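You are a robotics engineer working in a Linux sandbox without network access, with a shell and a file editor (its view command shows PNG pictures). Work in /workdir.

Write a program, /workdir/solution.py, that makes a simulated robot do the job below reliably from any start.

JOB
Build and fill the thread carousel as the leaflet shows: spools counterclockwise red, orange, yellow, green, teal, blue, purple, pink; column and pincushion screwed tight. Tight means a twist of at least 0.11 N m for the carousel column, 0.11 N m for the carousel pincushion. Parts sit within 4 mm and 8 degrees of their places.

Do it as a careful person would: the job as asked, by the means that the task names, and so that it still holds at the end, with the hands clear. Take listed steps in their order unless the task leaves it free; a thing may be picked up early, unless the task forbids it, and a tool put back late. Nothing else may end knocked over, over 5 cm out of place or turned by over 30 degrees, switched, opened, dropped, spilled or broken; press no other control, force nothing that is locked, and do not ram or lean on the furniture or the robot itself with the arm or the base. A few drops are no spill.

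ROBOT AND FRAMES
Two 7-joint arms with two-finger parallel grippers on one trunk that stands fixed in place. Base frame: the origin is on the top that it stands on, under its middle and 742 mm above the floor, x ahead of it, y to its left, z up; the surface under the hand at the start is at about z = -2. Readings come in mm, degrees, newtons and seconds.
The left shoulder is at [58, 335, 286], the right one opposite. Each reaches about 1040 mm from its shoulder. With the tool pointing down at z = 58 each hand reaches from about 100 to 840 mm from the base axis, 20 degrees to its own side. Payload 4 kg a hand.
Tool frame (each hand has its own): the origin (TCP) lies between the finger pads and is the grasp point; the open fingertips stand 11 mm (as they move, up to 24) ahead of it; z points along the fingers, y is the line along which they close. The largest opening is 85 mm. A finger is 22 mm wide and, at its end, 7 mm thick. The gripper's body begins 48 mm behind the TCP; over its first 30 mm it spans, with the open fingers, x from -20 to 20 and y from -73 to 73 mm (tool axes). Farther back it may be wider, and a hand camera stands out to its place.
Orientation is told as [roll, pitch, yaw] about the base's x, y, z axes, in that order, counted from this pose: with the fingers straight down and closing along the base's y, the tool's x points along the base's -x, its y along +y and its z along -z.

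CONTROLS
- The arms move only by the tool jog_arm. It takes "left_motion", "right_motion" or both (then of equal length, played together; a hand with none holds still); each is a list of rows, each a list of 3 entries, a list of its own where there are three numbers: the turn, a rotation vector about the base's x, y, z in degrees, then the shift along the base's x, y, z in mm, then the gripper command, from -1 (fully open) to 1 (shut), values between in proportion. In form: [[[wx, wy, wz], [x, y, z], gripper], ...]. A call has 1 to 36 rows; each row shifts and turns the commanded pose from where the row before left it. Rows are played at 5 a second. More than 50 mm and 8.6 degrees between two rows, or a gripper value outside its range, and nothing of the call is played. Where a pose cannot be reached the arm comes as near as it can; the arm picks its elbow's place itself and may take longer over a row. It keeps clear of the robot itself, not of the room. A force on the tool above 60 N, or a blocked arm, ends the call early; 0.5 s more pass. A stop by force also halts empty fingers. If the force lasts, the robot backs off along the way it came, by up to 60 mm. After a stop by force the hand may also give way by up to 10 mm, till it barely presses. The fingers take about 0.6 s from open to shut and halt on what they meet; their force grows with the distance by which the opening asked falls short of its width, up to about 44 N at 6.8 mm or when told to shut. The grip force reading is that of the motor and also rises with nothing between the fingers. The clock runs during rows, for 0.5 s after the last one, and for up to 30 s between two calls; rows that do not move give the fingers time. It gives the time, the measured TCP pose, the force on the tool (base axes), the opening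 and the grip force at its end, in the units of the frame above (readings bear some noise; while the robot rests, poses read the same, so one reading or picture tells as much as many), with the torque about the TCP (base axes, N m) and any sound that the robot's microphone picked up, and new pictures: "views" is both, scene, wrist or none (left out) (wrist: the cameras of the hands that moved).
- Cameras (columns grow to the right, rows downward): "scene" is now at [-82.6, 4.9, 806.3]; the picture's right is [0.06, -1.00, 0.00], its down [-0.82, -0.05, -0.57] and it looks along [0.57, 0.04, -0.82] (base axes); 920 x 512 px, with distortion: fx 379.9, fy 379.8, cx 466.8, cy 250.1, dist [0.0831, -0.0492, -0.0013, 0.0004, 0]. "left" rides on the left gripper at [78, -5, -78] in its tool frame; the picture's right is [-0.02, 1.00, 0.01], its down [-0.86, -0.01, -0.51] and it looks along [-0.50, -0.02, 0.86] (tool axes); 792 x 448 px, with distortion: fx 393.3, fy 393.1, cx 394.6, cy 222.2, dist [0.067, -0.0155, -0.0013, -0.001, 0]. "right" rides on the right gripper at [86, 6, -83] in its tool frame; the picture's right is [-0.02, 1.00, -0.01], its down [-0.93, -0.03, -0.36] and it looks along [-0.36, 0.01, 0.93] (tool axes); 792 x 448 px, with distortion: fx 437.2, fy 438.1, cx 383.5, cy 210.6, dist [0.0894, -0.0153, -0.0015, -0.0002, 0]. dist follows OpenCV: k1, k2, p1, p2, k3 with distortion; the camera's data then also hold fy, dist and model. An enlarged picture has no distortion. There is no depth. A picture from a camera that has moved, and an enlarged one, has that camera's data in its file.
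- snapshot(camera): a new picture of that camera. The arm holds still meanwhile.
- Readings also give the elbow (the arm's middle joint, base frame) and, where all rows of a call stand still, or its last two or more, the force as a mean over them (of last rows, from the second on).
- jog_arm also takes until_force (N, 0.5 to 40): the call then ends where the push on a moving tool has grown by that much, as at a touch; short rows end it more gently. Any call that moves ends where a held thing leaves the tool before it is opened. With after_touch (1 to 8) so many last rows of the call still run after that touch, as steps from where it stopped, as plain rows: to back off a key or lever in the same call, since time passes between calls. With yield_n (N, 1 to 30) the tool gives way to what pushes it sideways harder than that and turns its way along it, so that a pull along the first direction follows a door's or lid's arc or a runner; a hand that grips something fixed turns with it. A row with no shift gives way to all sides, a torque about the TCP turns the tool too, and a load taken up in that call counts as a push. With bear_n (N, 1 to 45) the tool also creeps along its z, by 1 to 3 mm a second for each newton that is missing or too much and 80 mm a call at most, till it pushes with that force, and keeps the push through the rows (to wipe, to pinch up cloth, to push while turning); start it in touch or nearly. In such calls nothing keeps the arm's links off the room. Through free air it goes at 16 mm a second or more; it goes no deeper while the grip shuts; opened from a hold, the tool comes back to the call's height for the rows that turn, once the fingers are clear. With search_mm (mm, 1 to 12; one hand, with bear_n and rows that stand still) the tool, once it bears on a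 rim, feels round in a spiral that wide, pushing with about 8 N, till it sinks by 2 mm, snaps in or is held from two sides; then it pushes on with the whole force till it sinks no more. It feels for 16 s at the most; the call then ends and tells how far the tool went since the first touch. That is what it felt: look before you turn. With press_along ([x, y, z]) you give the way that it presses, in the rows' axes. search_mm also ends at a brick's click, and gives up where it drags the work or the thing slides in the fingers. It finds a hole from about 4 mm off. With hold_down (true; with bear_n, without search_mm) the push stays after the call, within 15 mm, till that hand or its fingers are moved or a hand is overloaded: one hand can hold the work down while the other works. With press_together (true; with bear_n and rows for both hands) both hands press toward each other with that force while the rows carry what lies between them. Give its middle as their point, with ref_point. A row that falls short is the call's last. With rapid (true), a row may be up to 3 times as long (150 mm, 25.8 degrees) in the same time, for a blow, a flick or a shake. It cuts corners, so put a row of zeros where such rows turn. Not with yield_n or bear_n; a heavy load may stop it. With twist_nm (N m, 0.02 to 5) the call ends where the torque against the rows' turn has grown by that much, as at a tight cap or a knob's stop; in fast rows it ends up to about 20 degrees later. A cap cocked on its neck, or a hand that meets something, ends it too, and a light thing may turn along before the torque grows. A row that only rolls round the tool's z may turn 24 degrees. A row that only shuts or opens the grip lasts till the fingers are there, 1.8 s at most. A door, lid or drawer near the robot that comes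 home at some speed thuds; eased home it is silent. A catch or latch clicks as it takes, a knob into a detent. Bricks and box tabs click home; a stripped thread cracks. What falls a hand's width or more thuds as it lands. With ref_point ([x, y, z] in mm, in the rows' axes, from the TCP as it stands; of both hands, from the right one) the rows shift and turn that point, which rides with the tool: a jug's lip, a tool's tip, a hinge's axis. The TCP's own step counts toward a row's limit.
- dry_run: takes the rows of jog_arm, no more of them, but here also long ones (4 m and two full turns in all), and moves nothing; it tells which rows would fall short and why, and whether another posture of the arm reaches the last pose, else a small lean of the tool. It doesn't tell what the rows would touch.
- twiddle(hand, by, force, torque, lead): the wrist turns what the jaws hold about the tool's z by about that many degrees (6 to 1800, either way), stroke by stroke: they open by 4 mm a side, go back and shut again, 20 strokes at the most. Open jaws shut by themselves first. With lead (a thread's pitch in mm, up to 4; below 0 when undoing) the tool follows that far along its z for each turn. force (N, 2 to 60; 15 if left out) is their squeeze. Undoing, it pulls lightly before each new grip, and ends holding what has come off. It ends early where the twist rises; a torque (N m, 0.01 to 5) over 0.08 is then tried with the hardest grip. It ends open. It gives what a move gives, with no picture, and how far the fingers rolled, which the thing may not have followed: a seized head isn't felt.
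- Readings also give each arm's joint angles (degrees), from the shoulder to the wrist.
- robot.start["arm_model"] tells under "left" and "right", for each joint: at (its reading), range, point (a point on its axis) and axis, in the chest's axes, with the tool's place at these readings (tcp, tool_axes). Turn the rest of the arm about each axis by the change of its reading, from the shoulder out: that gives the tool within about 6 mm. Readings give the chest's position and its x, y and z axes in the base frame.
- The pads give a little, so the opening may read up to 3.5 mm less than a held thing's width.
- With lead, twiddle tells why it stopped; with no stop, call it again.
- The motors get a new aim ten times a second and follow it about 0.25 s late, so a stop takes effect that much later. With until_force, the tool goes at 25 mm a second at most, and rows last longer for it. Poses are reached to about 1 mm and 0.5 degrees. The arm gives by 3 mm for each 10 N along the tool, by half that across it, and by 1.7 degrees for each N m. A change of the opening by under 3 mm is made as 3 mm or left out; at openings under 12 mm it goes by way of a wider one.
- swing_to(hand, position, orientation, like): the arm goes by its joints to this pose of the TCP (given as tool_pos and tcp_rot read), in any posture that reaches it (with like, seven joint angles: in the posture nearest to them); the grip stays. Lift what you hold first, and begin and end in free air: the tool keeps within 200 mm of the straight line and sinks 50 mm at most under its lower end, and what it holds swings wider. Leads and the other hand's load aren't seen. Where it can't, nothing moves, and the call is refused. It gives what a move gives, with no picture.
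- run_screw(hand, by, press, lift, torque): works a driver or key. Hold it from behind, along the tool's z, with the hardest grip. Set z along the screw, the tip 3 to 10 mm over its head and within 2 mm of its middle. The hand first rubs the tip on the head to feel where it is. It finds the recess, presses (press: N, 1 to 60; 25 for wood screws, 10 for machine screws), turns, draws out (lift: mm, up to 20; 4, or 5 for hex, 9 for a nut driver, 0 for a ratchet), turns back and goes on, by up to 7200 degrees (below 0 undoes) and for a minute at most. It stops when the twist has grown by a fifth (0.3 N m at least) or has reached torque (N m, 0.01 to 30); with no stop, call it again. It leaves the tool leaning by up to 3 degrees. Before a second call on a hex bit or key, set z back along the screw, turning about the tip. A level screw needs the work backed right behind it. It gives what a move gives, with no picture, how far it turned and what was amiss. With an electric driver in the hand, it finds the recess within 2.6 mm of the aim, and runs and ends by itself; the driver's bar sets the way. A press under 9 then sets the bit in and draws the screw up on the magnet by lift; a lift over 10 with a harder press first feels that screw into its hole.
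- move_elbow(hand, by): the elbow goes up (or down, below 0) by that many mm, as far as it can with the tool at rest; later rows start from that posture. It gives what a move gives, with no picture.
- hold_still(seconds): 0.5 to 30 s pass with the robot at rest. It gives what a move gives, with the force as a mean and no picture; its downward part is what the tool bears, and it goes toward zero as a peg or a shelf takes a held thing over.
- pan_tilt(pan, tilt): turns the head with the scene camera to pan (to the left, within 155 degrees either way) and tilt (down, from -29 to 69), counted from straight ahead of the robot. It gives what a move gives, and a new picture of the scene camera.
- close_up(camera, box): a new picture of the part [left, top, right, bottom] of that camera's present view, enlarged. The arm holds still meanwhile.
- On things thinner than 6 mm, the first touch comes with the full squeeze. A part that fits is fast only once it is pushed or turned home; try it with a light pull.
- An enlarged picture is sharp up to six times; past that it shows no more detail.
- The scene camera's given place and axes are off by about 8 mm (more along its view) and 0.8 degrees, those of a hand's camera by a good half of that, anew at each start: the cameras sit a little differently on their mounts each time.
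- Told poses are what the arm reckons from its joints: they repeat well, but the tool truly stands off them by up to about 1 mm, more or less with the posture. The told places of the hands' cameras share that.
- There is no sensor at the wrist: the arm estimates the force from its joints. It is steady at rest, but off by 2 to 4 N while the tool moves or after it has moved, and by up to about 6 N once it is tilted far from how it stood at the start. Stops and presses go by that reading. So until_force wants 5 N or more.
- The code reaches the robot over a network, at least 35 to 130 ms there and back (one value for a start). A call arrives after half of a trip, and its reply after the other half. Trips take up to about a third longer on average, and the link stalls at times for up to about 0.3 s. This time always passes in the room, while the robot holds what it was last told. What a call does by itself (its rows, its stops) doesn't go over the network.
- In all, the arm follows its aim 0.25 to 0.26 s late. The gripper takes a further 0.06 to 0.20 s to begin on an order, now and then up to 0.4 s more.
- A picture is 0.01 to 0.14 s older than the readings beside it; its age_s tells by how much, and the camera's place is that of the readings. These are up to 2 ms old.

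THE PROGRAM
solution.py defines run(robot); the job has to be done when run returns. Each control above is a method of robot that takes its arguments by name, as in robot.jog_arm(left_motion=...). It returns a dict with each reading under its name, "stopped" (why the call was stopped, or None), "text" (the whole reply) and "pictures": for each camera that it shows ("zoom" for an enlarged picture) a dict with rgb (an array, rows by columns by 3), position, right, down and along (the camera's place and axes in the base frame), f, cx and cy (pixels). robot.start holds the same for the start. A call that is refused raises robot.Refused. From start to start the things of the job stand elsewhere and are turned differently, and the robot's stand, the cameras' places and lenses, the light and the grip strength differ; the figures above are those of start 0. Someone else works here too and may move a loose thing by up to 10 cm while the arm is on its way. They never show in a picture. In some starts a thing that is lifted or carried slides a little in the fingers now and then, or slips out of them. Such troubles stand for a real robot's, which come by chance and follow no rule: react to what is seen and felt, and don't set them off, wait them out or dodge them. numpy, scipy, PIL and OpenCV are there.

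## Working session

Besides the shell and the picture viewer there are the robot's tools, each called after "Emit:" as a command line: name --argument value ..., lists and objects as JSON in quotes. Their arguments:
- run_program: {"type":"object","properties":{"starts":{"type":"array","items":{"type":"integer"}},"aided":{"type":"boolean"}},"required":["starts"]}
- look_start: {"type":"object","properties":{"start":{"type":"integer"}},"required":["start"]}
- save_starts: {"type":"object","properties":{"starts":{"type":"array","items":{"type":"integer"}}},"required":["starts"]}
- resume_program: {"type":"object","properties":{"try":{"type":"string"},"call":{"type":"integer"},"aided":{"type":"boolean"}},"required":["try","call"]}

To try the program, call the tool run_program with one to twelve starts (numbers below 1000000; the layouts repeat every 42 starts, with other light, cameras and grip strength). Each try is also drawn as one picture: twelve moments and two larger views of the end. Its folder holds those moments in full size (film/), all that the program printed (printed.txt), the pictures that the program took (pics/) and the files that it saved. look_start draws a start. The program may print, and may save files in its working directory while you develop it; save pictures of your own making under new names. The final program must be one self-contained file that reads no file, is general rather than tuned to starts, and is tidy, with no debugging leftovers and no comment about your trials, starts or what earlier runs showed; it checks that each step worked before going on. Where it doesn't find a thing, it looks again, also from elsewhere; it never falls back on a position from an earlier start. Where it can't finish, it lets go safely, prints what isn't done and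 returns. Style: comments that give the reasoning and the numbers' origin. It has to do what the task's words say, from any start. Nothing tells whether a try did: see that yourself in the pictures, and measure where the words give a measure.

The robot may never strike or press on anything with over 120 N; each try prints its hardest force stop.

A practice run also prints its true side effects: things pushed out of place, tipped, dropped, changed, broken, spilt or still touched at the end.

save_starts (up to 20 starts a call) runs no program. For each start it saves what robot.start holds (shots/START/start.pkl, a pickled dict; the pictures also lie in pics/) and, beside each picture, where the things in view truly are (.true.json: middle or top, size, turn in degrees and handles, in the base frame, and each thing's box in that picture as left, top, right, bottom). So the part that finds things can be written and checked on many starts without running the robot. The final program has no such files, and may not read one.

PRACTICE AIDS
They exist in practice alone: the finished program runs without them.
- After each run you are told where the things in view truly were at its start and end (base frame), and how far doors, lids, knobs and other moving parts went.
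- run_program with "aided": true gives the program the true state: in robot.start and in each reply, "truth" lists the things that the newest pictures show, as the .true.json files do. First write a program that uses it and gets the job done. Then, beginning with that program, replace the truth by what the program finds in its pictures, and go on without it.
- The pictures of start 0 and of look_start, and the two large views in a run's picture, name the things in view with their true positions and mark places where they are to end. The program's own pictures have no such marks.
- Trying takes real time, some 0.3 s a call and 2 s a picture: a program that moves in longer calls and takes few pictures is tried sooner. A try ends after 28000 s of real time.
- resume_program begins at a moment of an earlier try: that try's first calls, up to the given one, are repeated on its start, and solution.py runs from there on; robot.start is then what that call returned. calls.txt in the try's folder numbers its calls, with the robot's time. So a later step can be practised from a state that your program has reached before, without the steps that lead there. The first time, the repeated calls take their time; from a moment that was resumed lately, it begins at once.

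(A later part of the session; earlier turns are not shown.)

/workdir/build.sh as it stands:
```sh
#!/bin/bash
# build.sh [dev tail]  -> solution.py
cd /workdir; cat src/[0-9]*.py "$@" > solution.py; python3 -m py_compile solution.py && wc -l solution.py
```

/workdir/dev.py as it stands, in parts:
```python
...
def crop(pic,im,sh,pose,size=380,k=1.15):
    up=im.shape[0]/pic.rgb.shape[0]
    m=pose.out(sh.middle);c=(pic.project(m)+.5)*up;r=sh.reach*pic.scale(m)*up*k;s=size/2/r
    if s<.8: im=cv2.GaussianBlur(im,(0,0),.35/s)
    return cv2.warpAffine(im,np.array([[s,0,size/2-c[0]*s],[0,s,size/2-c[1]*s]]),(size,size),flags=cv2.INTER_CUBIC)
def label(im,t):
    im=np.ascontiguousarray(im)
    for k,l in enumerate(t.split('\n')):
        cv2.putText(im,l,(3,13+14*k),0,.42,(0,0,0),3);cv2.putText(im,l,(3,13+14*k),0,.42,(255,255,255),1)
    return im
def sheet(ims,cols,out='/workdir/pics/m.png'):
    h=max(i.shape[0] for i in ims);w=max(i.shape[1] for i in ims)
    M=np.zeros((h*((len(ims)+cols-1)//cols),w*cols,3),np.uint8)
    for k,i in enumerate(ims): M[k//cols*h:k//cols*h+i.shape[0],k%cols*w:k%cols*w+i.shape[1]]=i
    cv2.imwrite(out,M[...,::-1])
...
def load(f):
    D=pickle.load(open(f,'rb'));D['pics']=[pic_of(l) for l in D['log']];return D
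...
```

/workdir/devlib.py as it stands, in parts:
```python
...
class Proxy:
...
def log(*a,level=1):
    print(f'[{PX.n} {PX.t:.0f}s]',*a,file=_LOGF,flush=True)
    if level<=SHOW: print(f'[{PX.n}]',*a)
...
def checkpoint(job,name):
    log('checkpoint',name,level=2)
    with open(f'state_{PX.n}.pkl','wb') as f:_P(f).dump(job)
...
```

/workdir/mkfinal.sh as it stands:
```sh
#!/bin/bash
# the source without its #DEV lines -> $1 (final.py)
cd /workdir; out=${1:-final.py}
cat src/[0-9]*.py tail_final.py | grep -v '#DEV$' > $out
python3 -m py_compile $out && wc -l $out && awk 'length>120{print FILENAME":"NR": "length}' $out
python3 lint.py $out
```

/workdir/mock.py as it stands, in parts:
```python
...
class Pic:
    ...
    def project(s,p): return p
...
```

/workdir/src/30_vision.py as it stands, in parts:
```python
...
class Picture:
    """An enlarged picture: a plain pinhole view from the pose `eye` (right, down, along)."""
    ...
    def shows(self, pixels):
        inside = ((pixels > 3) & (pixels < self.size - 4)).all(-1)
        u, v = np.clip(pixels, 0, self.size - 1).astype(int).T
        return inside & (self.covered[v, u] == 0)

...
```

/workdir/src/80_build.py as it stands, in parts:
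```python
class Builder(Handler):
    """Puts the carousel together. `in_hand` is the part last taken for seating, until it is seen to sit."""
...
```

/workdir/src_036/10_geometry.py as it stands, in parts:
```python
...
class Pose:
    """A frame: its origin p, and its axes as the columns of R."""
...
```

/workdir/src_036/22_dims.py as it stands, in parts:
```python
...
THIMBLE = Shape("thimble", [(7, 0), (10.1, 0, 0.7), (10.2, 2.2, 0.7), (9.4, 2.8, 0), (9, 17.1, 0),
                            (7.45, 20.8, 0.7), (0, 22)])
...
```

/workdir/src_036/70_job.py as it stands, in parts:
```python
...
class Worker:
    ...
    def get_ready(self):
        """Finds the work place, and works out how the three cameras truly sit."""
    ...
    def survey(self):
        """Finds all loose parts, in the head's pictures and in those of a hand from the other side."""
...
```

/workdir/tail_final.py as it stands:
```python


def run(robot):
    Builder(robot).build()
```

Emit:
resume_program --try "038_start215" --call 417 --aided true

```text
start 215: the program ran to its end; ended at 992 s after 3 calls; force stops 0; side effects: none; picture: runs/039_start215/film.png
truly, at the start (base frame, mm): carousel base middle [598.0, 23.0, 39.0], turned -98.0 degrees; bearing ring middle [633.0, -361.0, 7.0], turned 11.0 degrees; large turntable middle [448.0, -295.0, 21.0], turned -6.0 degrees; carousel spool middle [480.0, 228.0, 23.0], turned -69.0 degrees; carousel spool middle [479.0, 98.0, 23.0], turned -68.0 degrees; carousel spool middle [402.0, 179.0, 23.0], turned -180.0 degrees; carousel spool middle [343.0, 52.0, 6.0], turned 88.0 degrees; carousel spool middle [623.0, 118.0, 23.0], turned 85.0 degrees; carousel spool middle [537.0, 358.0, 23.0], turned -154.0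 degrees; carousel spool middle [525.0, 293.0, 23.0], turned 86.0 degrees; carousel spool middle [654.0, 277.0, 23.0], turned 112.0 degrees; small turntable middle [434.0, 357.0, 15.0], turned 65.0 degrees; carousel bobbin middle [645.0, -257.0, 7.0], turned -27.0 degrees; carousel thimble middle [643.0, 389.0, 0.0], turned 166.0 degrees; carousel bobbin middle [354.0, -159.0, 1.0], turned 83.0 degrees; carousel thimble middle [418.0, 222.0, 12.0], turned -38.0 degrees
truly, at the end (base frame, mm): carousel base middle [598.0, 23.0, 39.0], turned -98.0 degrees; large turntable middle [598.0, 24.0, 53.0], turned 15.0 degrees; carousel spool middle [632.0, 82.0, 64.0], turned -79.0 degrees; carousel spool middle [580.0, 89.0, 64.0], turned -65.0 degrees; carousel spool middle [539.0, 58.0, 64.0], turned 132.0 degrees; carousel spool middle [532.0, 7.0, 64.0], turned 141.0 degrees; carousel spool middle [563.0, -34.0, 64.0], turned 71.0 degrees; carousel spool middle [615.0, -42.0, 64.0], turned 175.0 degrees; carousel spool middle [656.0, -10.0, 64.0], turned 86.0 degrees; carousel spool middle [664.0, 41.0, 64.0], turned 61.0 degrees; small turntable middle [434.0, 357.0, 15.0], turned 65.0 degrees; carousel bobbin middle [645.0, -257.0, 7.0], turned -27.0 degrees; carousel thimble middle [643.0, 389.0, 0.0], turned 166.0 degrees; carousel bobbin middle [354.0, -159.0, 1.0], turned 83.0 degrees; carousel thimble middle [418.0, 222.0, 12.0], turned -38.0 degrees; carousel bobbin middle [355.0, -72.0, -3.0], turned -153.0 degrees
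time: 930.4
left_tool_pos: [400.1, 500.2, 299.9]
left_tcp_rot: [0.1, 0.0, 179.8]
left_wrist_force: [1.9, -0.5, -0.3]
left_torque: [-0.05, 0.29, 0.12]
left_opening: 41.1
left_finger_force: 0.0
left_joint angles: [-15.6, 10.7, 13.7, 96.1, -2.7, 73.5, 30.1]
left_elbow: [135.1, 357.0, 698.9]
right_tool_pos: [597.0, 23.3, 130.4]
right_tcp_rot: [0.1, -0.7, -146.8]
right_wrist_force: [-2.5, -3.8, -3.9]
right_torque: [0.03, -0.17, -0.15]
right_opening: 26.0
right_finger_force: 37.7
right_joint angles: [40.5, 55.5, 19.1, 51.6, -16.0, 75.8, 8.0]
right_elbow: [328.0, -109.1, 523.0]
right joints allow a turn about the tool's z of: [200.0, -190.0]
chest position: [0.1, -0.1, 285.8]
chest axes: [[1.0, 0.0, -0.0001], [0.0, 1.0, 0.0], [0.0001, 0.0, 1.0]]
head pan, tilt: [0.0, 55.0]
aim-tool [0.2 0.7 1.6] seat [597.1  24.4  65.4] tool [597.2  23.5 130.6] [-0. -0. -1.]
held [ 0.4 -0.5 61.9] [ 0.3  1.2 -0. ] [-0.4 -0.8  3.3]
time: 992.0
left_tool_pos: [400.0, 500.2, 300.0]
left_tcp_rot: [0.1, 0.0, 179.8]
left_wrist_force: [2.0, -0.5, -0.5]
left_mean force: [1.91, -0.49, -0.46]
left_torque: [-0.04, 0.28, 0.12]
left_opening: 41.1
left_finger_force: 0.0
left_joint angles: [-15.6, 10.7, 13.7, 96.1, -2.7, 73.5, 30.1]
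left_elbow: [135.1, 357.0, 698.9]
right_tool_pos: [597.7, 23.7, 128.7]
right_tcp_rot: [0.7, 0.6, 32.9]
right_wrist_force: [-1.0, 0.9, -1.3]
right_mean force: [-1.16, 0.68, -1.52]
right_torque: [-0.18, -0.05, -0.18]
right_opening: 38.4
right_finger_force: 0.0
right_joint angles: [45.0, 57.1, 32.6, 52.1, -28.2, 77.8, -166.1]
right_elbow: [316.1, -83.1, 511.9]
chest position: [0.1, -0.1, 285.8]
chest axes: [[1.0, 0.0, 0.0], [0.0, 1.0, 0.0], [0.0, 0.0, 1.0]]
head pan, tilt: [0.0, 55.0]
fingers rolled: 900.0
strokes: 6
```

```bash
cd /workdir && ./mkfinal.sh solution.py && cp solution.py final_040.py && rm -rf src_040 && cp -r src src_040 && diff final_036.py solution.py; ls runs | sed 's/.*start//' | sort -n | uniq | tr '\n' ' '
```

```text
2053 solution.py
unused globals ['run']
unused attrs set()
name_colours unused {'row'}
outline unused {'eye'}
515,516c515,516
< def locate(pictures, shape, guesses, span, grain=1.5, best=3, others=(), **priors):
<     """The best fit from these guesses, each up to `span` mm off; they are sifted in the first picture."""
---
> def candidates(pictures, shape, guesses, span, grain=1.5, best=3, others=(), **priors):
>     """The `best` fits from these guesses, each up to `span` mm off; they are sifted in the first picture."""
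520c520,524
<     return max(fits, key=lambda fit: fit.score)
---
>     return sorted(fits, key=lambda fit: -fit.score)
> 
> 
> def locate(*search, **priors):
>     return candidates(*search, **priors)[0]
904a909,912
> def off_posts(points):
>     return norm(points[:, None, :2] - POSTS[:, 0, :2]).min(1) - POST_RADIUS
> 
> 
927c935
<     to be there but did not stand a close look, and `balked` the tool poses of grasps that failed."""
---
>     to be there but did not stand or allow a close look, and `balked` the tool poses of grasps that failed."""
957,958c965,967
<         """Whether the part would be inside the mat, as when the mat's corner is taken for it."""
<         return ((self.off_mat(part.skin) < -4) & (part.skin[:, 2] < self.mat.pose.p[2] - 5)).any()
---
>         """Whether the part would be inside the mat or the robot, as when one of their corners is taken for it."""
>         return (((self.off_mat(part.skin) < -4) & (part.skin[:, 2] < self.mat.pose.p[2] - 5)).any()
>                 or off_posts(part.skin).min() < 0)
972c981
<                    norm(points[:, None, :2] - POSTS[:, 0, :2]).min() - POST_RADIUS)
---
>                    off_posts(points).min())
1008c1017,1018
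<     """Finds the base or a turntable anywhere within the arms' reach: first its disc, then its pins."""
---
>     """Finds the base or a turntable anywhere within the arms' reach. One disc looks much like another,
>     so the three likeliest places are told apart by the pins."""
1012,1016c1022,1029
<     leeway = 3.0 + max(leans) / 3
<     disc = locate([wide], shape, in_view(wide, shape, guesses), 60, best=len(turns) + 7,
<                   tilt=leeway, height=leeway).pose
<     guesses = [disc.spun(yaw) for yaw in range(0, shape.period or 1, 3)]
<     return locate([wide, *best_views(pictures, disc.p)], shape, guesses, 10, tilt=10.0, height=leeway)
---
>     leeway, fits = 3.0 + max(leans) / 3, []
>     for disc in candidates([wide], shape, in_view(wide, shape, guesses), 60, best=len(turns) + 11,
>                            tilt=leeway, height=leeway):
>         if len(fits) < 3 and all(norm(disc.pose.p - fit.pose.p) > shape.radius for fit in fits):
>             guesses = [disc.pose.spun(yaw) for yaw in range(0, shape.period or 1, 3)]
>             fits.append(locate([wide, *best_views(pictures, disc.pose.p)], shape, guesses, 10,
>                                tilt=10.0, height=leeway))
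>     return max(fits, key=lambda fit: fit.score)
1309a1323
>     free = np.minimum(free, off_posts(spots) - 200)  # what a leaning hand takes up
1628a1643,1645
> SAME_PLACE = 15.0  # mm; less than any two like parts can stand apart
> 
> 
1646,1648c1663,1667
<                 anew = identify(picture, picture.project(part.middle), part.lowest, pictures, [shape], bench, others)
<                 fit = max(fit, anew, key=evidence)
<         # A like part nearby is not this one. In the hand's shadow a faint fit will do, if it is on the spot.
---
>                 bare = [view.without(bench.besides(part)) for view in pictures]
>                 anew = identify(bare[-1], picture.project(part.middle), part.lowest, bare, [shape], bench, others)
>                 if norm(anew.pose.out(shape.middle) - part.middle) < SAME_PLACE:
>                     fit = max(fit, anew, key=evidence)
>         # In the hand's shadow a faint fit will do, if it is on the spot.
1650c1669
<         if not (moved < 15 and evidence(fit) > 0.2 or moved < 2.5 and fit.score > 0.28):
---
>         if not (moved < SAME_PLACE and evidence(fit) > 0.2 or moved < 2.5 and fit.score > 0.28):
1915a1935
>                 self.bench.missed.append(parts[0])
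0 1 2 3 4 5 6 7 8 9 10 11 12 13 14 15 16 17 18 19 20 21 22 23 24 25 26 27 28 29 30 31 32 33 34 35 36 37 38 39 42 43 44 45 46 47 48 49 50 51 52 53 54 56 57 58 59 60 70 72 73 74 76 77 78 80 112 126 127 129 130 131 134 135 138 140 142 154 196 215 224 226 
```

Emit:
run_program --starts '[40,41,500,600,700,800,900,1000,1100,1200]'

```text
start 40: the program ran to its end; ended at 2021 s after 794 calls; force stops 0; side effects: none; picture: runs/040_start40/film.png
truly, at the start (base frame, mm): carousel base middle [516.0, 50.0, 47.0], turned 76.0 degrees; bearing ring middle [598.0, -78.0, 15.0], turned 28.0 degrees; large turntable middle [454.0, -214.0, 29.0], turned -77.0 degrees; carousel spool middle [529.0, 393.0, 31.0], turned 85.0 degrees; carousel spool middle [366.0, 99.0, 31.0], turned 98.0 degrees; carousel spool middle [620.0, 253.0, 31.0], turned 128.0 degrees; carousel spool middle [464.0, 269.0, 31.0], turned 21.0 degrees; carousel spool middle [567.0, 295.0, 31.0], turned 154.0 degrees; carousel spool middle [600.0, 208.0, 31.0], turned 145.0 degrees; carousel spool middle [647.0, 130.0, 31.0], turned -81.0 degrees; carousel spool middle [670.0, 327.0, 14.0], turned 98.0 degrees; small turntable middle [424.0, 351.0, 23.0], turned -16.0 degrees; carousel bobbin middle [666.0, -188.0, 15.0], turned 40.0 degrees; carousel thimble middle [335.0, 138.0, 8.0], turned -110.0 degrees; carousel bobbin middle [400.0, -82.0, 15.0], turned 119.0 degrees; carousel thimble middle [445.0, 224.0, 20.0], turned 49.0 degrees
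truly, at the end (base frame, mm): carousel base middle [516.0, 50.0, 47.0], turned 76.0 degrees; bearing ring middle [516.0, 50.0, 35.0], turned 38.0 degrees; large turntable middle [516.0, 50.0, 61.0], turned -51.0 degrees; carousel spool middle [569.0, 93.0, 72.0], turned 54.0 degrees; carousel spool middle [523.0, 117.0, 72.0], turned 108.0 degrees; carousel spool middle [473.0, 102.0, 72.0], turned 78.0 degrees; carousel spool middle [448.0, 56.0, 72.0], turned 30.0 degrees; carousel spool middle [463.0, 7.0, 72.0], turned 123.0 degrees; carousel spool middle [509.0, -18.0, 72.0], turned 124.0 degrees; carousel spool middle [559.0, -3.0, 72.0], turned -82.0 degrees; carousel spool middle [584.0, 43.0, 72.0], turned 85.0 degrees; small turntable middle [516.0, 50.0, 136.0], turned -46.0 degrees; carousel bobbin middle [546.0, 18.0, 136.0], turned 130.0 degrees; carousel thimble middle [335.0, 138.0, 8.0], turned -110.0 degrees; carousel bobbin middle [474.0, 39.0, 136.0], turned 140.0 degrees; carousel thimble middle [486.0, 81.0, 141.0], turned -61.0 degrees
Stopped because the thimble is hemmed in. Not yet on the carousel: thimble, collar, pincushion.

start 41: the program ran to its end; ended at 1215 s after 542 calls; force stops 0; side effects: none; picture: runs/040_start41/film.png
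truly, at the start (base frame, mm): carousel base middle [549.0, 2.0, 43.0], turned 150.0 degrees; bearing ring middle [644.0, -381.0, 11.0], turned 122.0 degrees; large turntable middle [490.0, -281.0, 25.0], turned 170.0 degrees; carousel spool middle [601.0, 389.0, 10.0], turned 0.0 degrees; carousel spool middle [571.0, 319.0, 27.0], turned -131.0 degrees; carousel spool middle [633.0, 384.0, 11.0], turned 6.0 degrees; carousel spool middle [600.0, 194.0, 27.0], turned 89.0 degrees; carousel spool middle [662.0, 131.0, 27.0], turned -49.0 degrees; carousel spool middle [549.0, 170.0, 27.0], turned -55.0 degrees; carousel spool middle [664.0, 85.0, 27.0], turned -91.0 degrees; carousel spool middle [401.0, 83.0, 27.0], turned 103.0 degrees; small turntable middle [462.0, 326.0, 19.0], turned -129.0 degrees; carousel bobbin middle [403.0, -155.0, 11.0], turned 142.0 degrees; carousel thimble middle [450.0, 142.0, 16.0], turned -130.0 degrees; carousel bobbin middle [368.0, -134.0, 1.0], turned -1.0 degrees; carousel thimble middle [621.0, -213.0, 16.0], turned -154.0 degrees
truly, at the end (base frame, mm): carousel base middle [549.0, 2.0, 43.0], turned 146.0 degrees; large turntable middle [549.0, 2.0, 57.0], turned -167.0 degrees; carousel spool middle [585.0, 60.0, 68.0], turned 180.0 degrees; carousel spool middle [535.0, 68.0, 68.0], turned -164.0 degrees; carousel spool middle [492.0, 38.0, 68.0], turned 18.0 degrees; carousel spool middle [483.0, -13.0, 68.0], turned 48.0 degrees; carousel spool middle [513.0, -55.0, 68.0], turned -73.0 degrees; carousel spool middle [564.0, -64.0, 68.0], turned -68.0 degrees; carousel spool middle [607.0, -34.0, 68.0], turned -84.0 degrees; carousel spool middle [616.0, 17.0, 68.0], turned 79.0 degrees; small turntable middle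 [549.0, 2.0, 132.0], turned -164.0 degrees; carousel bobbin middle [507.0, -10.0, 132.0], turned 178.0 degrees; carousel thimble middle [518.0, 32.0, 137.0], turned -153.0 degrees; carousel bobbin middle [580.0, -28.0, 132.0], turned -15.0 degrees; carousel thimble middle [590.0, 14.0, 137.0], turned -167.0 degrees; carousel bobbin middle [560.0, 44.0, 132.0], turned 86.0 degrees

start 500: the program ran to its end; ended at 1199 s after 535 calls; force stops 0; side effects: none; picture: runs/040_start500/film.png
truly, at the start (base frame, mm): carousel base middle [511.0, -40.0, 41.0], turned 101.0 degrees; bearing ring middle [697.0, -415.0, 8.0], turned 145.0 degrees; large turntable middle [502.0, -351.0, 24.0], turned 57.0 degrees; carousel spool middle [479.0, 110.0, 26.0], turned -33.0 degrees; carousel spool middle [623.0, 289.0, 26.0], turned 92.0 degrees; carousel spool middle [515.0, 275.0, 26.0], turned 109.0 degrees; carousel spool middle [578.0, 100.0, 26.0], turned -91.0 degrees; carousel spool middle [365.0, 57.0, 26.0], turned -110.0 degrees; carousel spool middle [663.0, -170.0, 26.0], turned -119.0 degrees; carousel spool middle [629.0, 112.0, 26.0], turned -63.0 degrees; carousel spool middle [614.0, 181.0, 26.0], turned 22.0 degrees; small turntable middle [358.0, 258.0, 18.0], turned 55.0 degrees; carousel bobbin middle [398.0, -88.0, 10.0], turned 102.0 degrees; carousel thimble middle [582.0, -225.0, 15.0], turned 16.0 degrees; carousel bobbin middle [403.0, -231.0, 10.0], turned 27.0 degrees; carousel thimble middle [498.0, 56.0, 15.0], turned -118.0 degrees
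truly, at the end (base frame, mm): carousel base middle [511.0, -42.0, 41.0], turned 97.0 degrees; large turntable middle [511.0, -42.0, 56.0], turned 91.0 degrees; carousel spool middle [559.0, 7.0, 67.0], turned -45.0 degrees; carousel spool middle [511.0, 26.0, 67.0], turned 58.0 degrees; carousel spool middle [462.0, 5.0, 67.0], turned 92.0 degrees; carousel spool middle [444.0, -43.0, 67.0], turned -85.0 degrees; carousel spool middle [464.0, -91.0, 67.0], turned -114.0 degrees; carousel spool middle [513.0, -110.0, 67.0], turned -113.0 degrees; carousel spool middle [561.0, -89.0, 67.0], turned -55.0 degrees; carousel spool middle [579.0, -41.0, 67.0], turned -35.0 degrees; small turntable middle [511.0, -41.0, 131.0], turned 15.0 degrees; carousel bobbin middle [553.0, -30.0, 131.0], turned 97.0 degrees; carousel thimble middle [523.0, 1.0, 136.0], turned 80.0 degrees; carousel bobbin middle [500.0, -84.0, 131.0], turned 41.0 degrees; carousel thimble middle [542.0, -72.0, 136.0], turned -14.0 degrees; carousel bobbin middle [480.0, -11.0, 131.0], turned -1.0 degrees

start 600: the program ran to its end; ended at 1285 s after 569 calls; force stops 0; side effects: none; picture: runs/040_start600/film.png
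truly, at the start (base frame, mm): carousel base middle [462.0, -50.0, 42.0], turned 91.0 degrees; bearing ring middle [607.0, -300.0, 8.0], turned -15.0 degrees; large turntable middle [412.0, -294.0, 25.0], turned 119.0 degrees; carousel spool middle [631.0, 152.0, 27.0], turned -160.0 degrees; carousel spool middle [607.0, 203.0, 27.0], turned 159.0 degrees; carousel spool middle [631.0, 43.0, 27.0], turned 119.0 degrees; carousel spool middle [521.0, 134.0, 27.0], turned 51.0 degrees; carousel spool middle [588.0, 319.0, 27.0], turned -164.0 degrees; carousel spool middle [622.0, -37.0, 27.0], turned -136.0 degrees; carousel spool middle [424.0, 63.0, 27.0], turned -28.0 degrees; carousel spool middle [633.0, 260.0, 27.0], turned -34.0 degrees; small turntable middle [463.0, 287.0, 19.0], turned 145.0 degrees; carousel bobbin middle [592.0, 74.0, 11.0], turned 103.0 degrees; carousel thimble middle [373.0, 56.0, 16.0], turned 22.0 degrees; carousel bobbin middle [474.0, -182.0, 11.0], turned 96.0 degrees; carousel thimble middle [404.0, -170.0, 16.0], turned -16.0 degrees
truly, at the end (base frame, mm): carousel base middle [462.0, -50.0, 42.0], turned 88.0 degrees; large turntable middle [462.0, -50.0, 57.0], turned 145.0 degrees; carousel spool middle [501.0, 6.0, 68.0], turned 176.0 degrees; carousel spool middle [450.0, 17.0, 68.0], turned 125.0 degrees; carousel spool middle [406.0, -11.0, 68.0], turned 135.0 degrees; carousel spool middle [395.0, -62.0, 68.0], turned 18.0 degrees; carousel spool middle [423.0, -106.0, 68.0], turned 143.0 degrees; carousel spool middle [474.0, -116.0, 68.0], turned -130.0 degrees; carousel spool middle [517.0, -88.0, 68.0], turned -10.0 degrees; carousel spool middle [529.0, -38.0, 68.0], turned -87.0 degrees; small turntable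 middle [462.0, -50.0, 132.0], turned 113.0 degrees; carousel bobbin middle [505.0, -56.0, 132.0], turned 91.0 degrees; carousel thimble middle [488.0, -16.0, 137.0], turned 19.0 degrees; carousel bobbin middle [445.0, -10.0, 132.0], turned -161.0 degrees; carousel thimble middle [479.0, -90.0, 137.0], turned -39.0 degrees; carousel bobbin middle [435.0, -85.0, 132.0], turned -166.0 degrees

start 700: the program ran to its end; ended at 1426 s after 612 calls; force stops 0; side effects: none; picture: runs/040_start700/film.png
truly, at the start (base frame, mm): carousel base middle [398.0, -55.0, 44.0], turned 40.0 degrees; bearing ring middle [804.0, -187.0, 9.0], turned 13.0 degrees; large turntable middle [588.0, -242.0, 26.0], turned 137.0 degrees; carousel spool middle [336.0, 353.0, 28.0], turned -66.0 degrees; carousel spool middle [391.0, 114.0, 28.0], turned 115.0 degrees; carousel spool middle [307.0, 248.0, 28.0], turned 148.0 degrees; carousel spool middle [273.0, 65.0, 28.0], turned 61.0 degrees; carousel spool middle [388.0, 210.0, 28.0], turned -37.0 degrees; carousel spool middle [414.0, 294.0, 28.0], turned 3.0 degrees; carousel spool middle [460.0, 287.0, 11.0], turned -47.0 degrees; carousel spool middle [280.0, 186.0, 28.0], turned -67.0 degrees; small turntable middle [159.0, 205.0, 20.0], turned 82.0 degrees; carousel bobbin middle [617.0, -59.0, 12.0], turned -174.0 degrees; carousel thimble middle [484.0, 157.0, 17.0], turned -77.0 degrees; carousel bobbin middle [344.0, 82.0, 12.0], turned 162.0 degrees; carousel thimble middle [277.0, 142.0, 17.0], turned 48.0 degrees
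truly, at the end (base frame, mm): carousel base middle [397.0, -56.0, 44.0], turned 34.0 degrees; large turntable middle [397.0, -56.0, 58.0], turned 166.0 degrees; carousel spool middle [414.0, 10.0, 69.0], turned 149.0 degrees; carousel spool middle [362.0, 2.0, 69.0], turned 109.0 degrees; carousel spool middle [331.0, -39.0, 69.0], turned 118.0 degrees; carousel spool middle [338.0, -91.0, 69.0], turned 55.0 degrees; carousel spool middle [380.0, -122.0, 69.0], turned -92.0 degrees; carousel spool middle [431.0, -114.0, 69.0], turned -23.0 degrees; carousel spool middle [463.0, -72.0, 69.0], turned -86.0 degrees; carousel spool middle [455.0, -21.0, 69.0], turned -172.0 degrees; small turntable middle [397.0, -55.0, 133.0], turned 34.0 degrees; carousel bobbin middle [358.0, -36.0, 133.0], turned 171.0 degrees; carousel thimble middle [360.0, -79.0, 138.0], turned -94.0 degrees; carousel bobbin middle [433.0, -31.0, 133.0], turned 145.0 degrees; carousel thimble middle [393.0, -12.0, 138.0], turned 81.0 degrees; carousel bobbin middle [400.0, -99.0, 133.0], turned -72.0 degrees

start 800: the program ran to its end; ended at 1291 s after 555 calls; force stops 0; side effects: none; picture: runs/040_start800/film.png
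truly, at the start (base frame, mm): carousel base middle [523.0, 43.0, 46.0], turned 86.0 degrees; bearing ring middle [613.0, -319.0, 15.0], turned 49.0 degrees; large turntable middle [436.0, -224.0, 29.0], turned 156.0 degrees; carousel spool middle [445.0, 228.0, 31.0], turned -177.0 degrees; carousel spool middle [533.0, 187.0, 31.0], turned -40.0 degrees; carousel spool middle [595.0, 252.0, 31.0], turned 34.0 degrees; carousel spool middle [672.0, 177.0, 13.0], turned 94.0 degrees; carousel spool middle [350.0, 220.0, 31.0], turned -130.0 degrees; carousel spool middle [528.0, 284.0, 31.0], turned -105.0 degrees; carousel spool middle [516.0, 423.0, 31.0], turned 61.0 degrees; carousel spool middle [381.0, 267.0, 31.0], turned 7.0 degrees; small turntable middle [430.0, 390.0, 23.0], turned -2.0 degrees; carousel bobbin middle [504.0, -56.0, 15.0], turned 143.0 degrees; carousel thimble middle [362.0, -60.0, 20.0], turned -10.0 degrees; carousel bobbin middle [616.0, -45.0, 15.0], turned -7.0 degrees; carousel thimble middle [617.0, 329.0, 20.0], turned -35.0 degrees
truly, at the end (base frame, mm): carousel base middle [523.0, 44.0, 46.0], turned 83.0 degrees; large turntable middle [523.0, 44.0, 61.0], turned 174.0 degrees; carousel spool middle [575.0, 87.0, 72.0], turned 162.0 degrees; carousel spool middle [530.0, 111.0, 72.0], turned -51.0 degrees; carousel spool middle [480.0, 96.0, 72.0], turned 10.0 degrees; carousel spool middle [455.0, 50.0, 72.0], turned 179.0 degrees; carousel spool middle [470.0, 1.0, 72.0], turned -172.0 degrees; carousel spool middle [516.0, -24.0, 72.0], turned -138.0 degrees; carousel spool middle [566.0, -9.0, 72.0], turned 28.0 degrees; carousel spool middle [591.0, 37.0, 72.0], turned -65.0 degrees; small turntable middle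 [523.0, 44.0, 136.0], turned -38.0 degrees; carousel bobbin middle [482.0, 28.0, 136.0], turned -177.0 degrees; carousel thimble middle [517.0, 1.0, 141.0], turned 27.0 degrees; carousel bobbin middle [557.0, 17.0, 136.0], turned 1.0 degrees; carousel thimble middle [563.0, 60.0, 141.0], turned -18.0 degrees; carousel bobbin middle [529.0, 87.0, 136.0], turned -85.0 degrees

start 900: the program ran to its end; ended at 1265 s after 555 calls; force stops 0; side effects: none; picture: runs/040_start900/film.png
truly, at the start (base frame, mm): carousel base middle [422.0, -104.0, 42.0], turned -32.0 degrees; bearing ring middle [571.0, -425.0, 10.0], turned 105.0 degrees; large turntable middle [404.0, -381.0, 24.0], turned -28.0 degrees; carousel spool middle [361.0, 67.0, 26.0], turned 38.0 degrees; carousel spool middle [584.0, 158.0, 26.0], turned 23.0 degrees; carousel spool middle [493.0, 49.0, 26.0], turned -4.0 degrees; carousel spool middle [653.0, 223.0, 9.0], turned 97.0 degrees; carousel spool middle [530.0, 149.0, 26.0], turned 29.0 degrees; carousel spool middle [662.0, -48.0, 9.0], turned 104.0 degrees; carousel spool middle [546.0, 208.0, 26.0], turned 88.0 degrees; carousel spool middle [449.0, 139.0, 26.0], turned -52.0 degrees; small turntable middle [389.0, 289.0, 18.0], turned 82.0 degrees; carousel bobbin middle [502.0, -256.0, 10.0], turned 143.0 degrees; carousel thimble middle [626.0, 2.0, 15.0], turned -3.0 degrees; carousel bobbin middle [564.0, -245.0, 10.0], turned 7.0 degrees; carousel thimble middle [430.0, 80.0, 15.0], turned -54.0 degrees
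truly, at the end (base frame, mm): carousel base middle [423.0, -104.0, 42.0], turned -39.0 degrees; large turntable middle [423.0, -104.0, 56.0], turned 9.0 degrees; carousel spool middle [463.0, -49.0, 67.0], turned 13.0 degrees; carousel spool middle [412.0, -37.0, 67.0], turned -12.0 degrees; carousel spool middle [368.0, -64.0, 67.0], turned 21.0 degrees; carousel spool middle [356.0, -114.0, 67.0], turned -58.0 degrees; carousel spool middle [382.0, -159.0, 67.0], turned -18.0 degrees; carousel spool middle [433.0, -172.0, 67.0], turned -150.0 degrees; carousel spool middle [478.0, -144.0, 67.0], turned 93.0 degrees; carousel spool middle [490.0, -94.0, 67.0], turned -87.0 degrees; small turntable middle [423.0, -104.0, 131.0], turned 30.0 degrees; carousel bobbin middle [385.0, -82.0, 131.0], turned 135.0 degrees; carousel thimble middle [461.0, -126.0, 136.0], turned -59.0 degrees; carousel bobbin middle [461.0, -82.0, 131.0], turned 20.0 degrees; carousel thimble middle [385.0, -126.0, 136.0], turned -71.0 degrees; carousel bobbin middle [423.0, -148.0, 131.0], turned 113.0 degrees

start 1000: the program ran to its end; ended at 1513 s after 641 calls; force stops 0; side effects: none; picture: runs/040_start1000/film.png
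truly, at the start (base frame, mm): carousel base middle [467.0, -97.0, 45.0], turned 102.0 degrees; bearing ring middle [781.0, -224.0, 14.0], turned -43.0 degrees; large turntable middle [672.0, -278.0, 28.0], turned 152.0 degrees; carousel spool middle [444.0, 89.0, 30.0], turned -121.0 degrees; carousel spool middle [322.0, 237.0, 30.0], turned -41.0 degrees; carousel spool middle [335.0, 143.0, 30.0], turned 30.0 degrees; carousel spool middle [313.0, 41.0, 30.0], turned -76.0 degrees; carousel spool middle [569.0, 84.0, 30.0], turned -96.0 degrees; carousel spool middle [392.0, 106.0, 30.0], turned -143.0 degrees; carousel spool middle [418.0, 198.0, 30.0], turned 10.0 degrees; carousel spool middle [667.0, 50.0, 13.0], turned 124.0 degrees; small turntable middle [223.0, 158.0, 22.0], turned -69.0 degrees; carousel bobbin middle [548.0, -221.0, 14.0], turned 94.0 degrees; carousel thimble middle [252.0, 62.0, 19.0], turned 55.0 degrees; carousel bobbin middle [524.0, -266.0, 14.0], turned 119.0 degrees; carousel thimble middle [381.0, 68.0, 19.0], turned 55.0 degrees
truly, at the end (base frame, mm): carousel base middle [466.0, -96.0, 45.0], turned 98.0 degrees; bearing ring middle [467.0, -96.0, 34.0], turned -37.0 degrees; large turntable middle [467.0, -96.0, 60.0], turned 171.0 degrees; carousel spool middle [522.0, -56.0, 71.0], turned -132.0 degrees; carousel spool middle [477.0, -29.0, 71.0], turned -102.0 degrees; carousel spool middle [426.0, -41.0, 71.0], turned -1.0 degrees; carousel spool middle [400.0, -86.0, 71.0], turned -88.0 degrees; carousel spool middle [412.0, -137.0, 71.0], turned -68.0 degrees; carousel spool middle [456.0, -163.0, 71.0], turned 174.0 degrees; carousel spool middle [507.0, -151.0, 71.0], turned -23.0 degrees; carousel spool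 middle [534.0, -106.0, 71.0], turned -160.0 degrees; small turntable middle [467.0, -96.0, 135.0], turned -113.0 degrees; carousel bobbin middle [441.0, -61.0, 135.0], turned 81.0 degrees; carousel thimble middle [484.0, -56.0, 140.0], turned 62.0 degrees; carousel bobbin middle [510.0, -91.0, 135.0], turned 125.0 degrees; carousel thimble middle [424.0, -102.0, 140.0], turned 13.0 degrees

start 1100: the program ran to its end; ended at 1550 s after 651 calls; force stops 0; side effects: none; picture: runs/040_start1100/film.png
truly, at the start (base frame, mm): carousel base middle [457.0, -19.0, 45.0], turned 89.0 degrees; bearing ring middle [619.0, -314.0, 13.0], turned 92.0 degrees; large turntable middle [459.0, -278.0, 27.0], turned 41.0 degrees; carousel spool middle [518.0, 220.0, 29.0], turned 40.0 degrees; carousel spool middle [553.0, 287.0, 29.0], turned 134.0 degrees; carousel spool middle [342.0, 163.0, 29.0], turned -170.0 degrees; carousel spool middle [567.0, 127.0, 29.0], turned -142.0 degrees; carousel spool middle [556.0, 381.0, 12.0], turned 10.0 degrees; carousel spool middle [620.0, -35.0, 29.0], turned -67.0 degrees; carousel spool middle [605.0, 183.0, 29.0], turned -104.0 degrees; carousel spool middle [622.0, 46.0, 29.0], turned 161.0 degrees; small turntable middle [414.0, 335.0, 21.0], turned 98.0 degrees; carousel bobbin middle [330.0, 57.0, 8.0], turned -151.0 degrees; carousel thimble middle [410.0, 97.0, 18.0], turned 82.0 degrees; carousel bobbin middle [358.0, -91.0, 13.0], turned 170.0 degrees; carousel thimble middle [461.0, 95.0, 18.0], turned 92.0 degrees
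truly, at the end (base frame, mm): carousel base middle [457.0, -19.0, 45.0], turned 85.0 degrees; large turntable middle [457.0, -19.0, 59.0], turned 67.0 degrees; carousel spool middle [484.0, 43.0, 70.0], turned 16.0 degrees; carousel spool middle [431.0, 45.0, 70.0], turned 123.0 degrees; carousel spool middle [394.0, 8.0, 70.0], turned -145.0 degrees; carousel spool middle [393.0, -44.0, 70.0], turned 173.0 degrees; carousel spool middle [429.0, -82.0, 70.0], turned -172.0 degrees; carousel spool middle [482.0, -82.0, 70.0], turned -73.0 degrees; carousel spool middle [519.0, -45.0, 70.0], turned -177.0 degrees; carousel spool middle [520.0, 7.0, 70.0], turned 137.0 degrees; small turntable middle [457.0, -18.0, 134.0], turned 53.0 degrees; carousel bobbin middle [474.0, -58.0, 134.0], turned -146.0 degrees; carousel thimble middle [440.0, 21.0, 139.0], turned 147.0 degrees; carousel bobbin middle [414.0, -13.0, 134.0], turned 135.0 degrees; carousel thimble middle [431.0, -53.0, 139.0], turned 56.0 degrees; carousel bobbin middle [483.0, 16.0, 134.0], turned -49.0 degrees

start 1200: the program ran to its end; ended at 1284 s after 567 calls; force stops 0; side effects: none; picture: runs/040_start1200/film.png
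truly, at the start (base frame, mm): carousel base middle [464.0, 28.0, 40.0], turned 84.0 degrees; bearing ring middle [627.0, -294.0, 9.0], turned -169.0 degrees; large turntable middle [467.0, -224.0, 23.0], turned -153.0 degrees; carousel spool middle [399.0, 457.0, 7.0], turned 179.0 degrees; carousel spool middle [582.0, 279.0, 25.0], turned 30.0 degrees; carousel spool middle [523.0, 243.0, 25.0], turned -152.0 degrees; carousel spool middle [330.0, 192.0, 25.0], turned -171.0 degrees; carousel spool middle [573.0, 373.0, 25.0], turned -5.0 degrees; carousel spool middle [534.0, 321.0, 25.0], turned 86.0 degrees; carousel spool middle [485.0, 461.0, 7.0], turned 5.0 degrees; carousel spool middle [468.0, 177.0, 25.0], turned 75.0 degrees; small turntable middle [376.0, 329.0, 17.0], turned -49.0 degrees; carousel bobbin middle [625.0, -91.0, 9.0], turned 111.0 degrees; carousel thimble middle [442.0, 260.0, 14.0], turned -37.0 degrees; carousel bobbin middle [593.0, -126.0, 9.0], turned 3.0 degrees; carousel thimble middle [335.0, 107.0, 14.0], turned -5.0 degrees
truly, at the end (base frame, mm): carousel base middle [464.0, 27.0, 40.0], turned 81.0 degrees; large turntable middle [465.0, 27.0, 55.0], turned -132.0 degrees; carousel spool middle [510.0, 79.0, 66.0], turned 21.0 degrees; carousel spool middle [461.0, 95.0, 66.0], turned 9.0 degrees; carousel spool middle [414.0, 73.0, 66.0], turned -160.0 degrees; carousel spool middle [397.0, 24.0, 66.0], turned 156.0 degrees; carousel spool middle [419.0, -23.0, 66.0], turned -54.0 degrees; carousel spool middle [468.0, -40.0, 66.0], turned 42.0 degrees; carousel spool middle [515.0, -18.0, 66.0], turned 3.0 degrees; carousel spool middle [532.0, 31.0, 66.0], turned 42.0 degrees; small turntable middle [464.0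, 28.0, 130.0], turned -97.0 degrees; carousel bobbin middle [459.0, -16.0, 130.0], turned 138.0 degrees; carousel thimble middle [500.0, 2.0, 135.0], turned -60.0 degrees; carousel bobbin middle [429.0, 53.0, 130.0], turned -20.0 degrees; carousel thimble middle [470.0, 71.0, 135.0], turned 52.0 degrees; carousel bobbin middle [505.0, 45.0, 130.0], turned 26.0 degrees
```

```bash
cd /workdir; ls runs/040_start40/pics | tail -30; cat ends2.py | head -40
```

```text
827_zoom.json
827_zoom.png
828_zoom.json
828_zoom.png
829_zoom.json
829_zoom.png
830_zoom.json
830_zoom.png
831_zoom.json
831_zoom.png
832_zoom.json
832_zoom.png
833_zoom.json
833_zoom.png
835_zoom.json
835_zoom.png
837_zoom.json
837_zoom.png
839_zoom.json
839_zoom.png
841_zoom.json
841_zoom.png
844_zoom.json
844_zoom.png
846_zoom.json
846_zoom.png
848_zoom.json
848_zoom.png
850_zoom.json
850_zoom.png
exec(open('dev.py').read())
import re
tops=[];tr=[];fin=[]
for d in sorted(glob.glob(f'runs/{sys.argv[1]}*')):
    C=[l.split() for l in open(d+'/calls.txt') if l[0].isdigit()]
    Z=sorted(glob.glob(d+'/pics/*_zoom.png'),key=lambda f:int(f.split('/')[-1].split('_')[0]))
    k=''.join({'close_up':'c','jog_arm':'j','twiddle':'t'}.get(c[3],'o') for c in C)
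    assert k.count('c')==len(Z)
    rd=lambda i,t,s=(384,217):label(cv2.resize(cv2.imread(Z[i])[...,::-1],s,interpolation=cv2.INTER_AREA),d[9:]+' '+t)
    S=[m.start() for m in re.finditer('c{7,}',k)]
    print(d,'surveys at',[C[i][1] for i in S],'twiddles',[C[i][1] for i,x in enumerate(k) if x=='t'])
    tops.append(rd(-3,'before cushion'))
    for i in S[1:]:
        n=k[:i].count('c');tr+=[rd(n-j,f'{C[i][1]}s -{j}',(300,170)) for j in (3,2,1)]
    im=cv2.imread(sorted(glob.glob(d+'/film/*'))[-1])[...,::-1];fin.append(label(im[110:327,128:512],d[9:]))
sheet(tops+fin,5)
if tr: sheet(tr,6,'/workdir/pics/m2.png')
```

View /workdir/runs/040_start40/film.png

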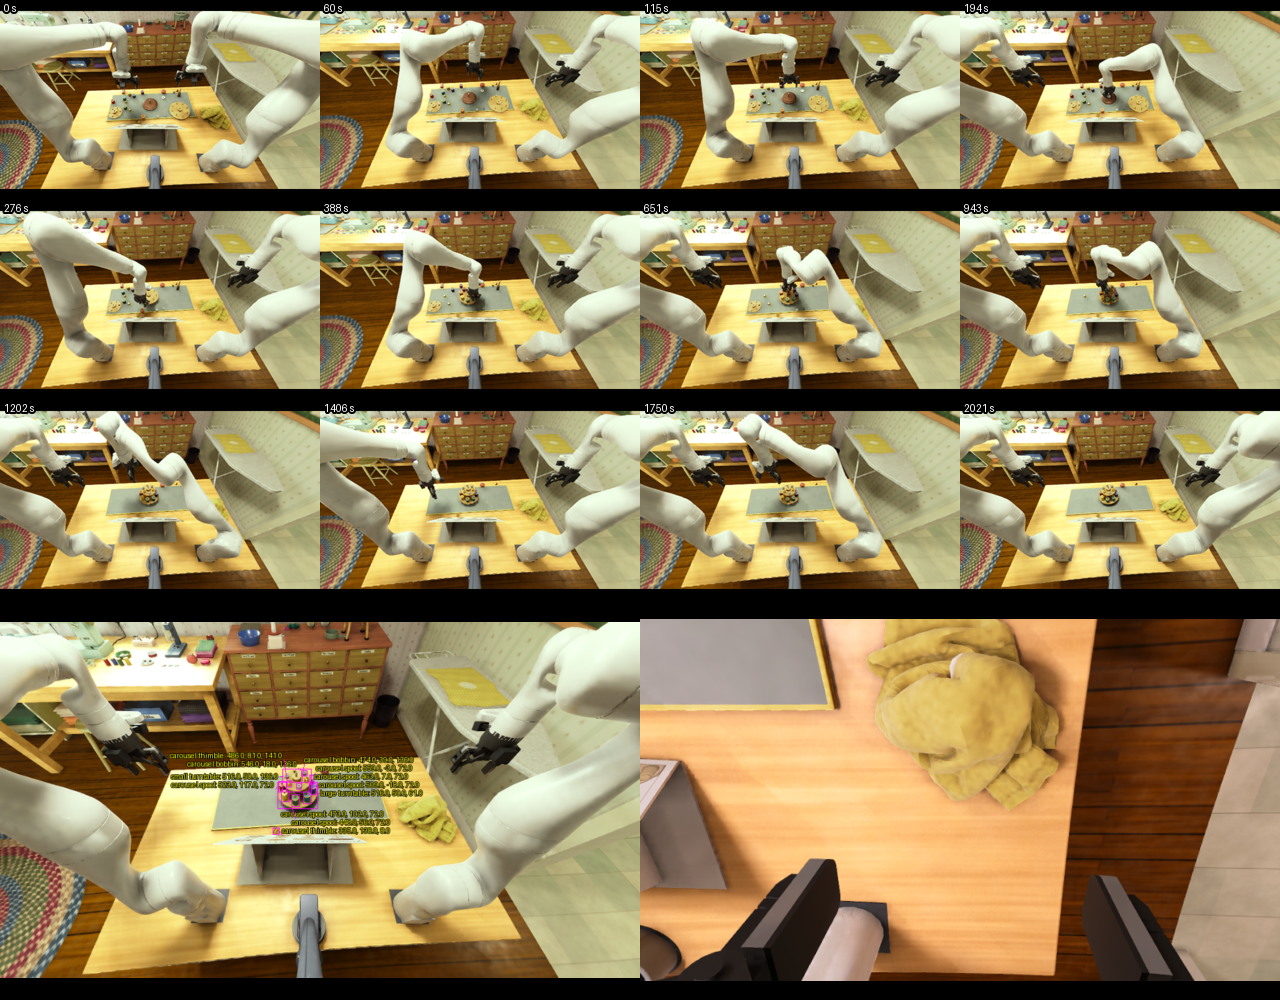

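```bash
cd /workdir && cat > t76.py <<'E'
from dev import *
import json
def zoom(d):
    for f in sorted(glob.glob(d+'/pics/*_zoom.png'),key=lambda f:int(f.split('/')[-1].split('_')[0])):
        yield f
def P(f):
    j=json.load(open(f[:-3]+'json'));j['rgb']=cv2.imread(f)[...,::-1].copy();return Picture(j)
if __name__=='__main__':
    ims=[]
    for f in list(zoom('runs/040_start40'))[-15:]:
        p=P(f);pose=Pose([335,138,-2])
        if p.shows(p.project(pose.p[None])).all(): ims.append(label(crop(p,p.rgb,THIMBLE,pose,480,7),f[-12:]))
    sheet(ims,3)
E
python3 t76.py
```

```text
(no output)
```

View /workdir/pics/m.png

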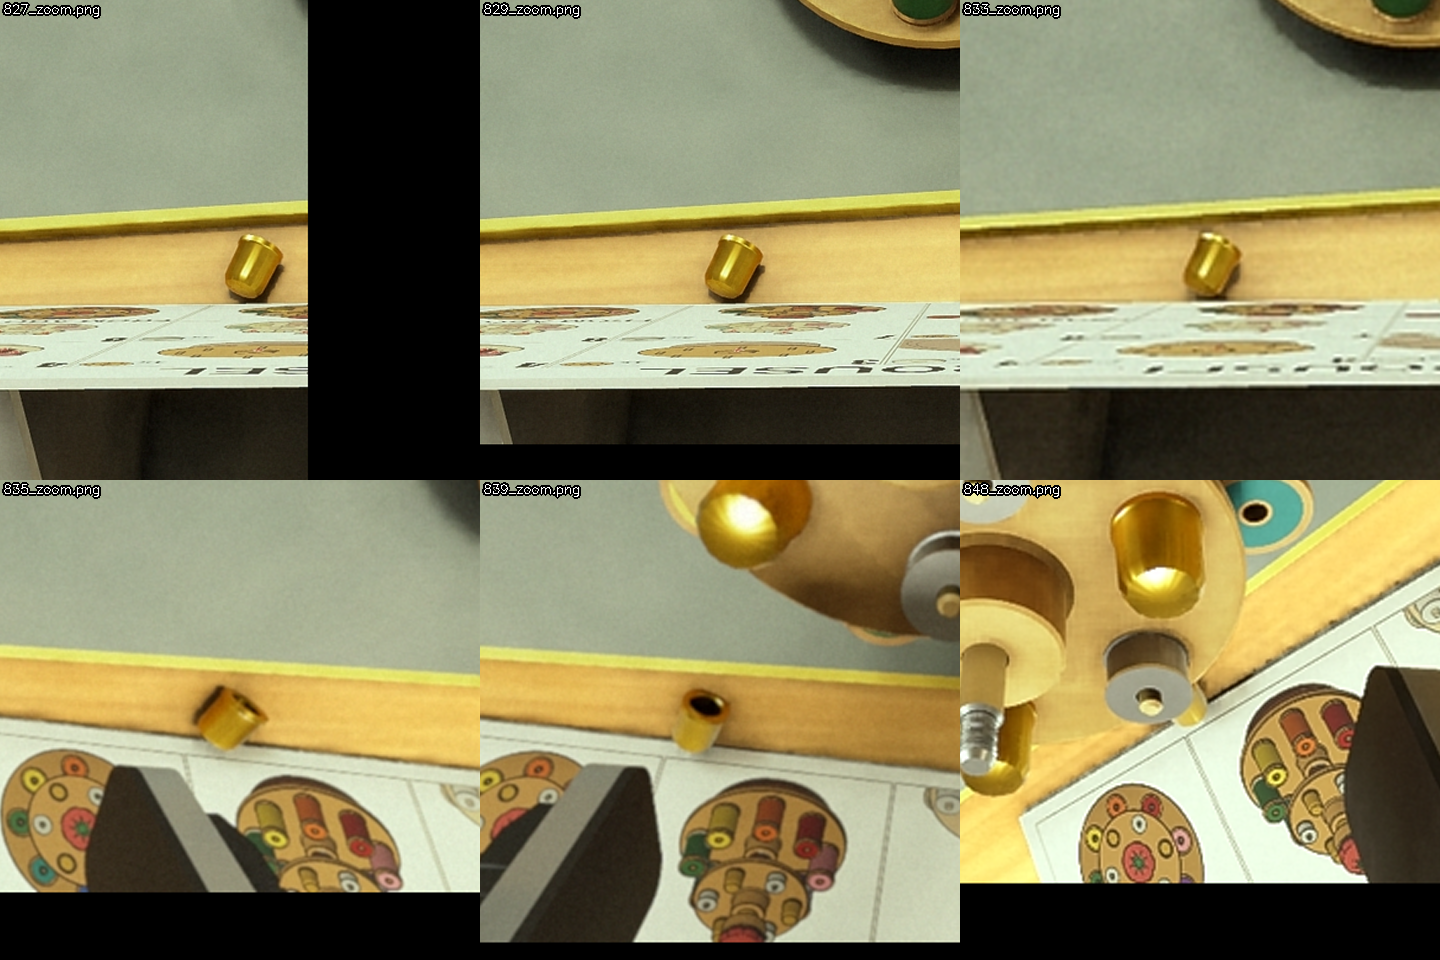

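```bash
cd /workdir && cat > tail_x.py <<'E'
def run(robot):
    global PX
    cv2.setNumThreads(1)
    PX=Proxy(robot)
    job=Builder(PX)
    try:
        job.get_ready();job.survey();checkpoint(job,0)
    except BaseException: log(traceback.format_exc(),level=0)
    raise RuntimeError('probe only')
E
./build.sh devlib.py tail_x.py
```

```text
2142 solution.py
```

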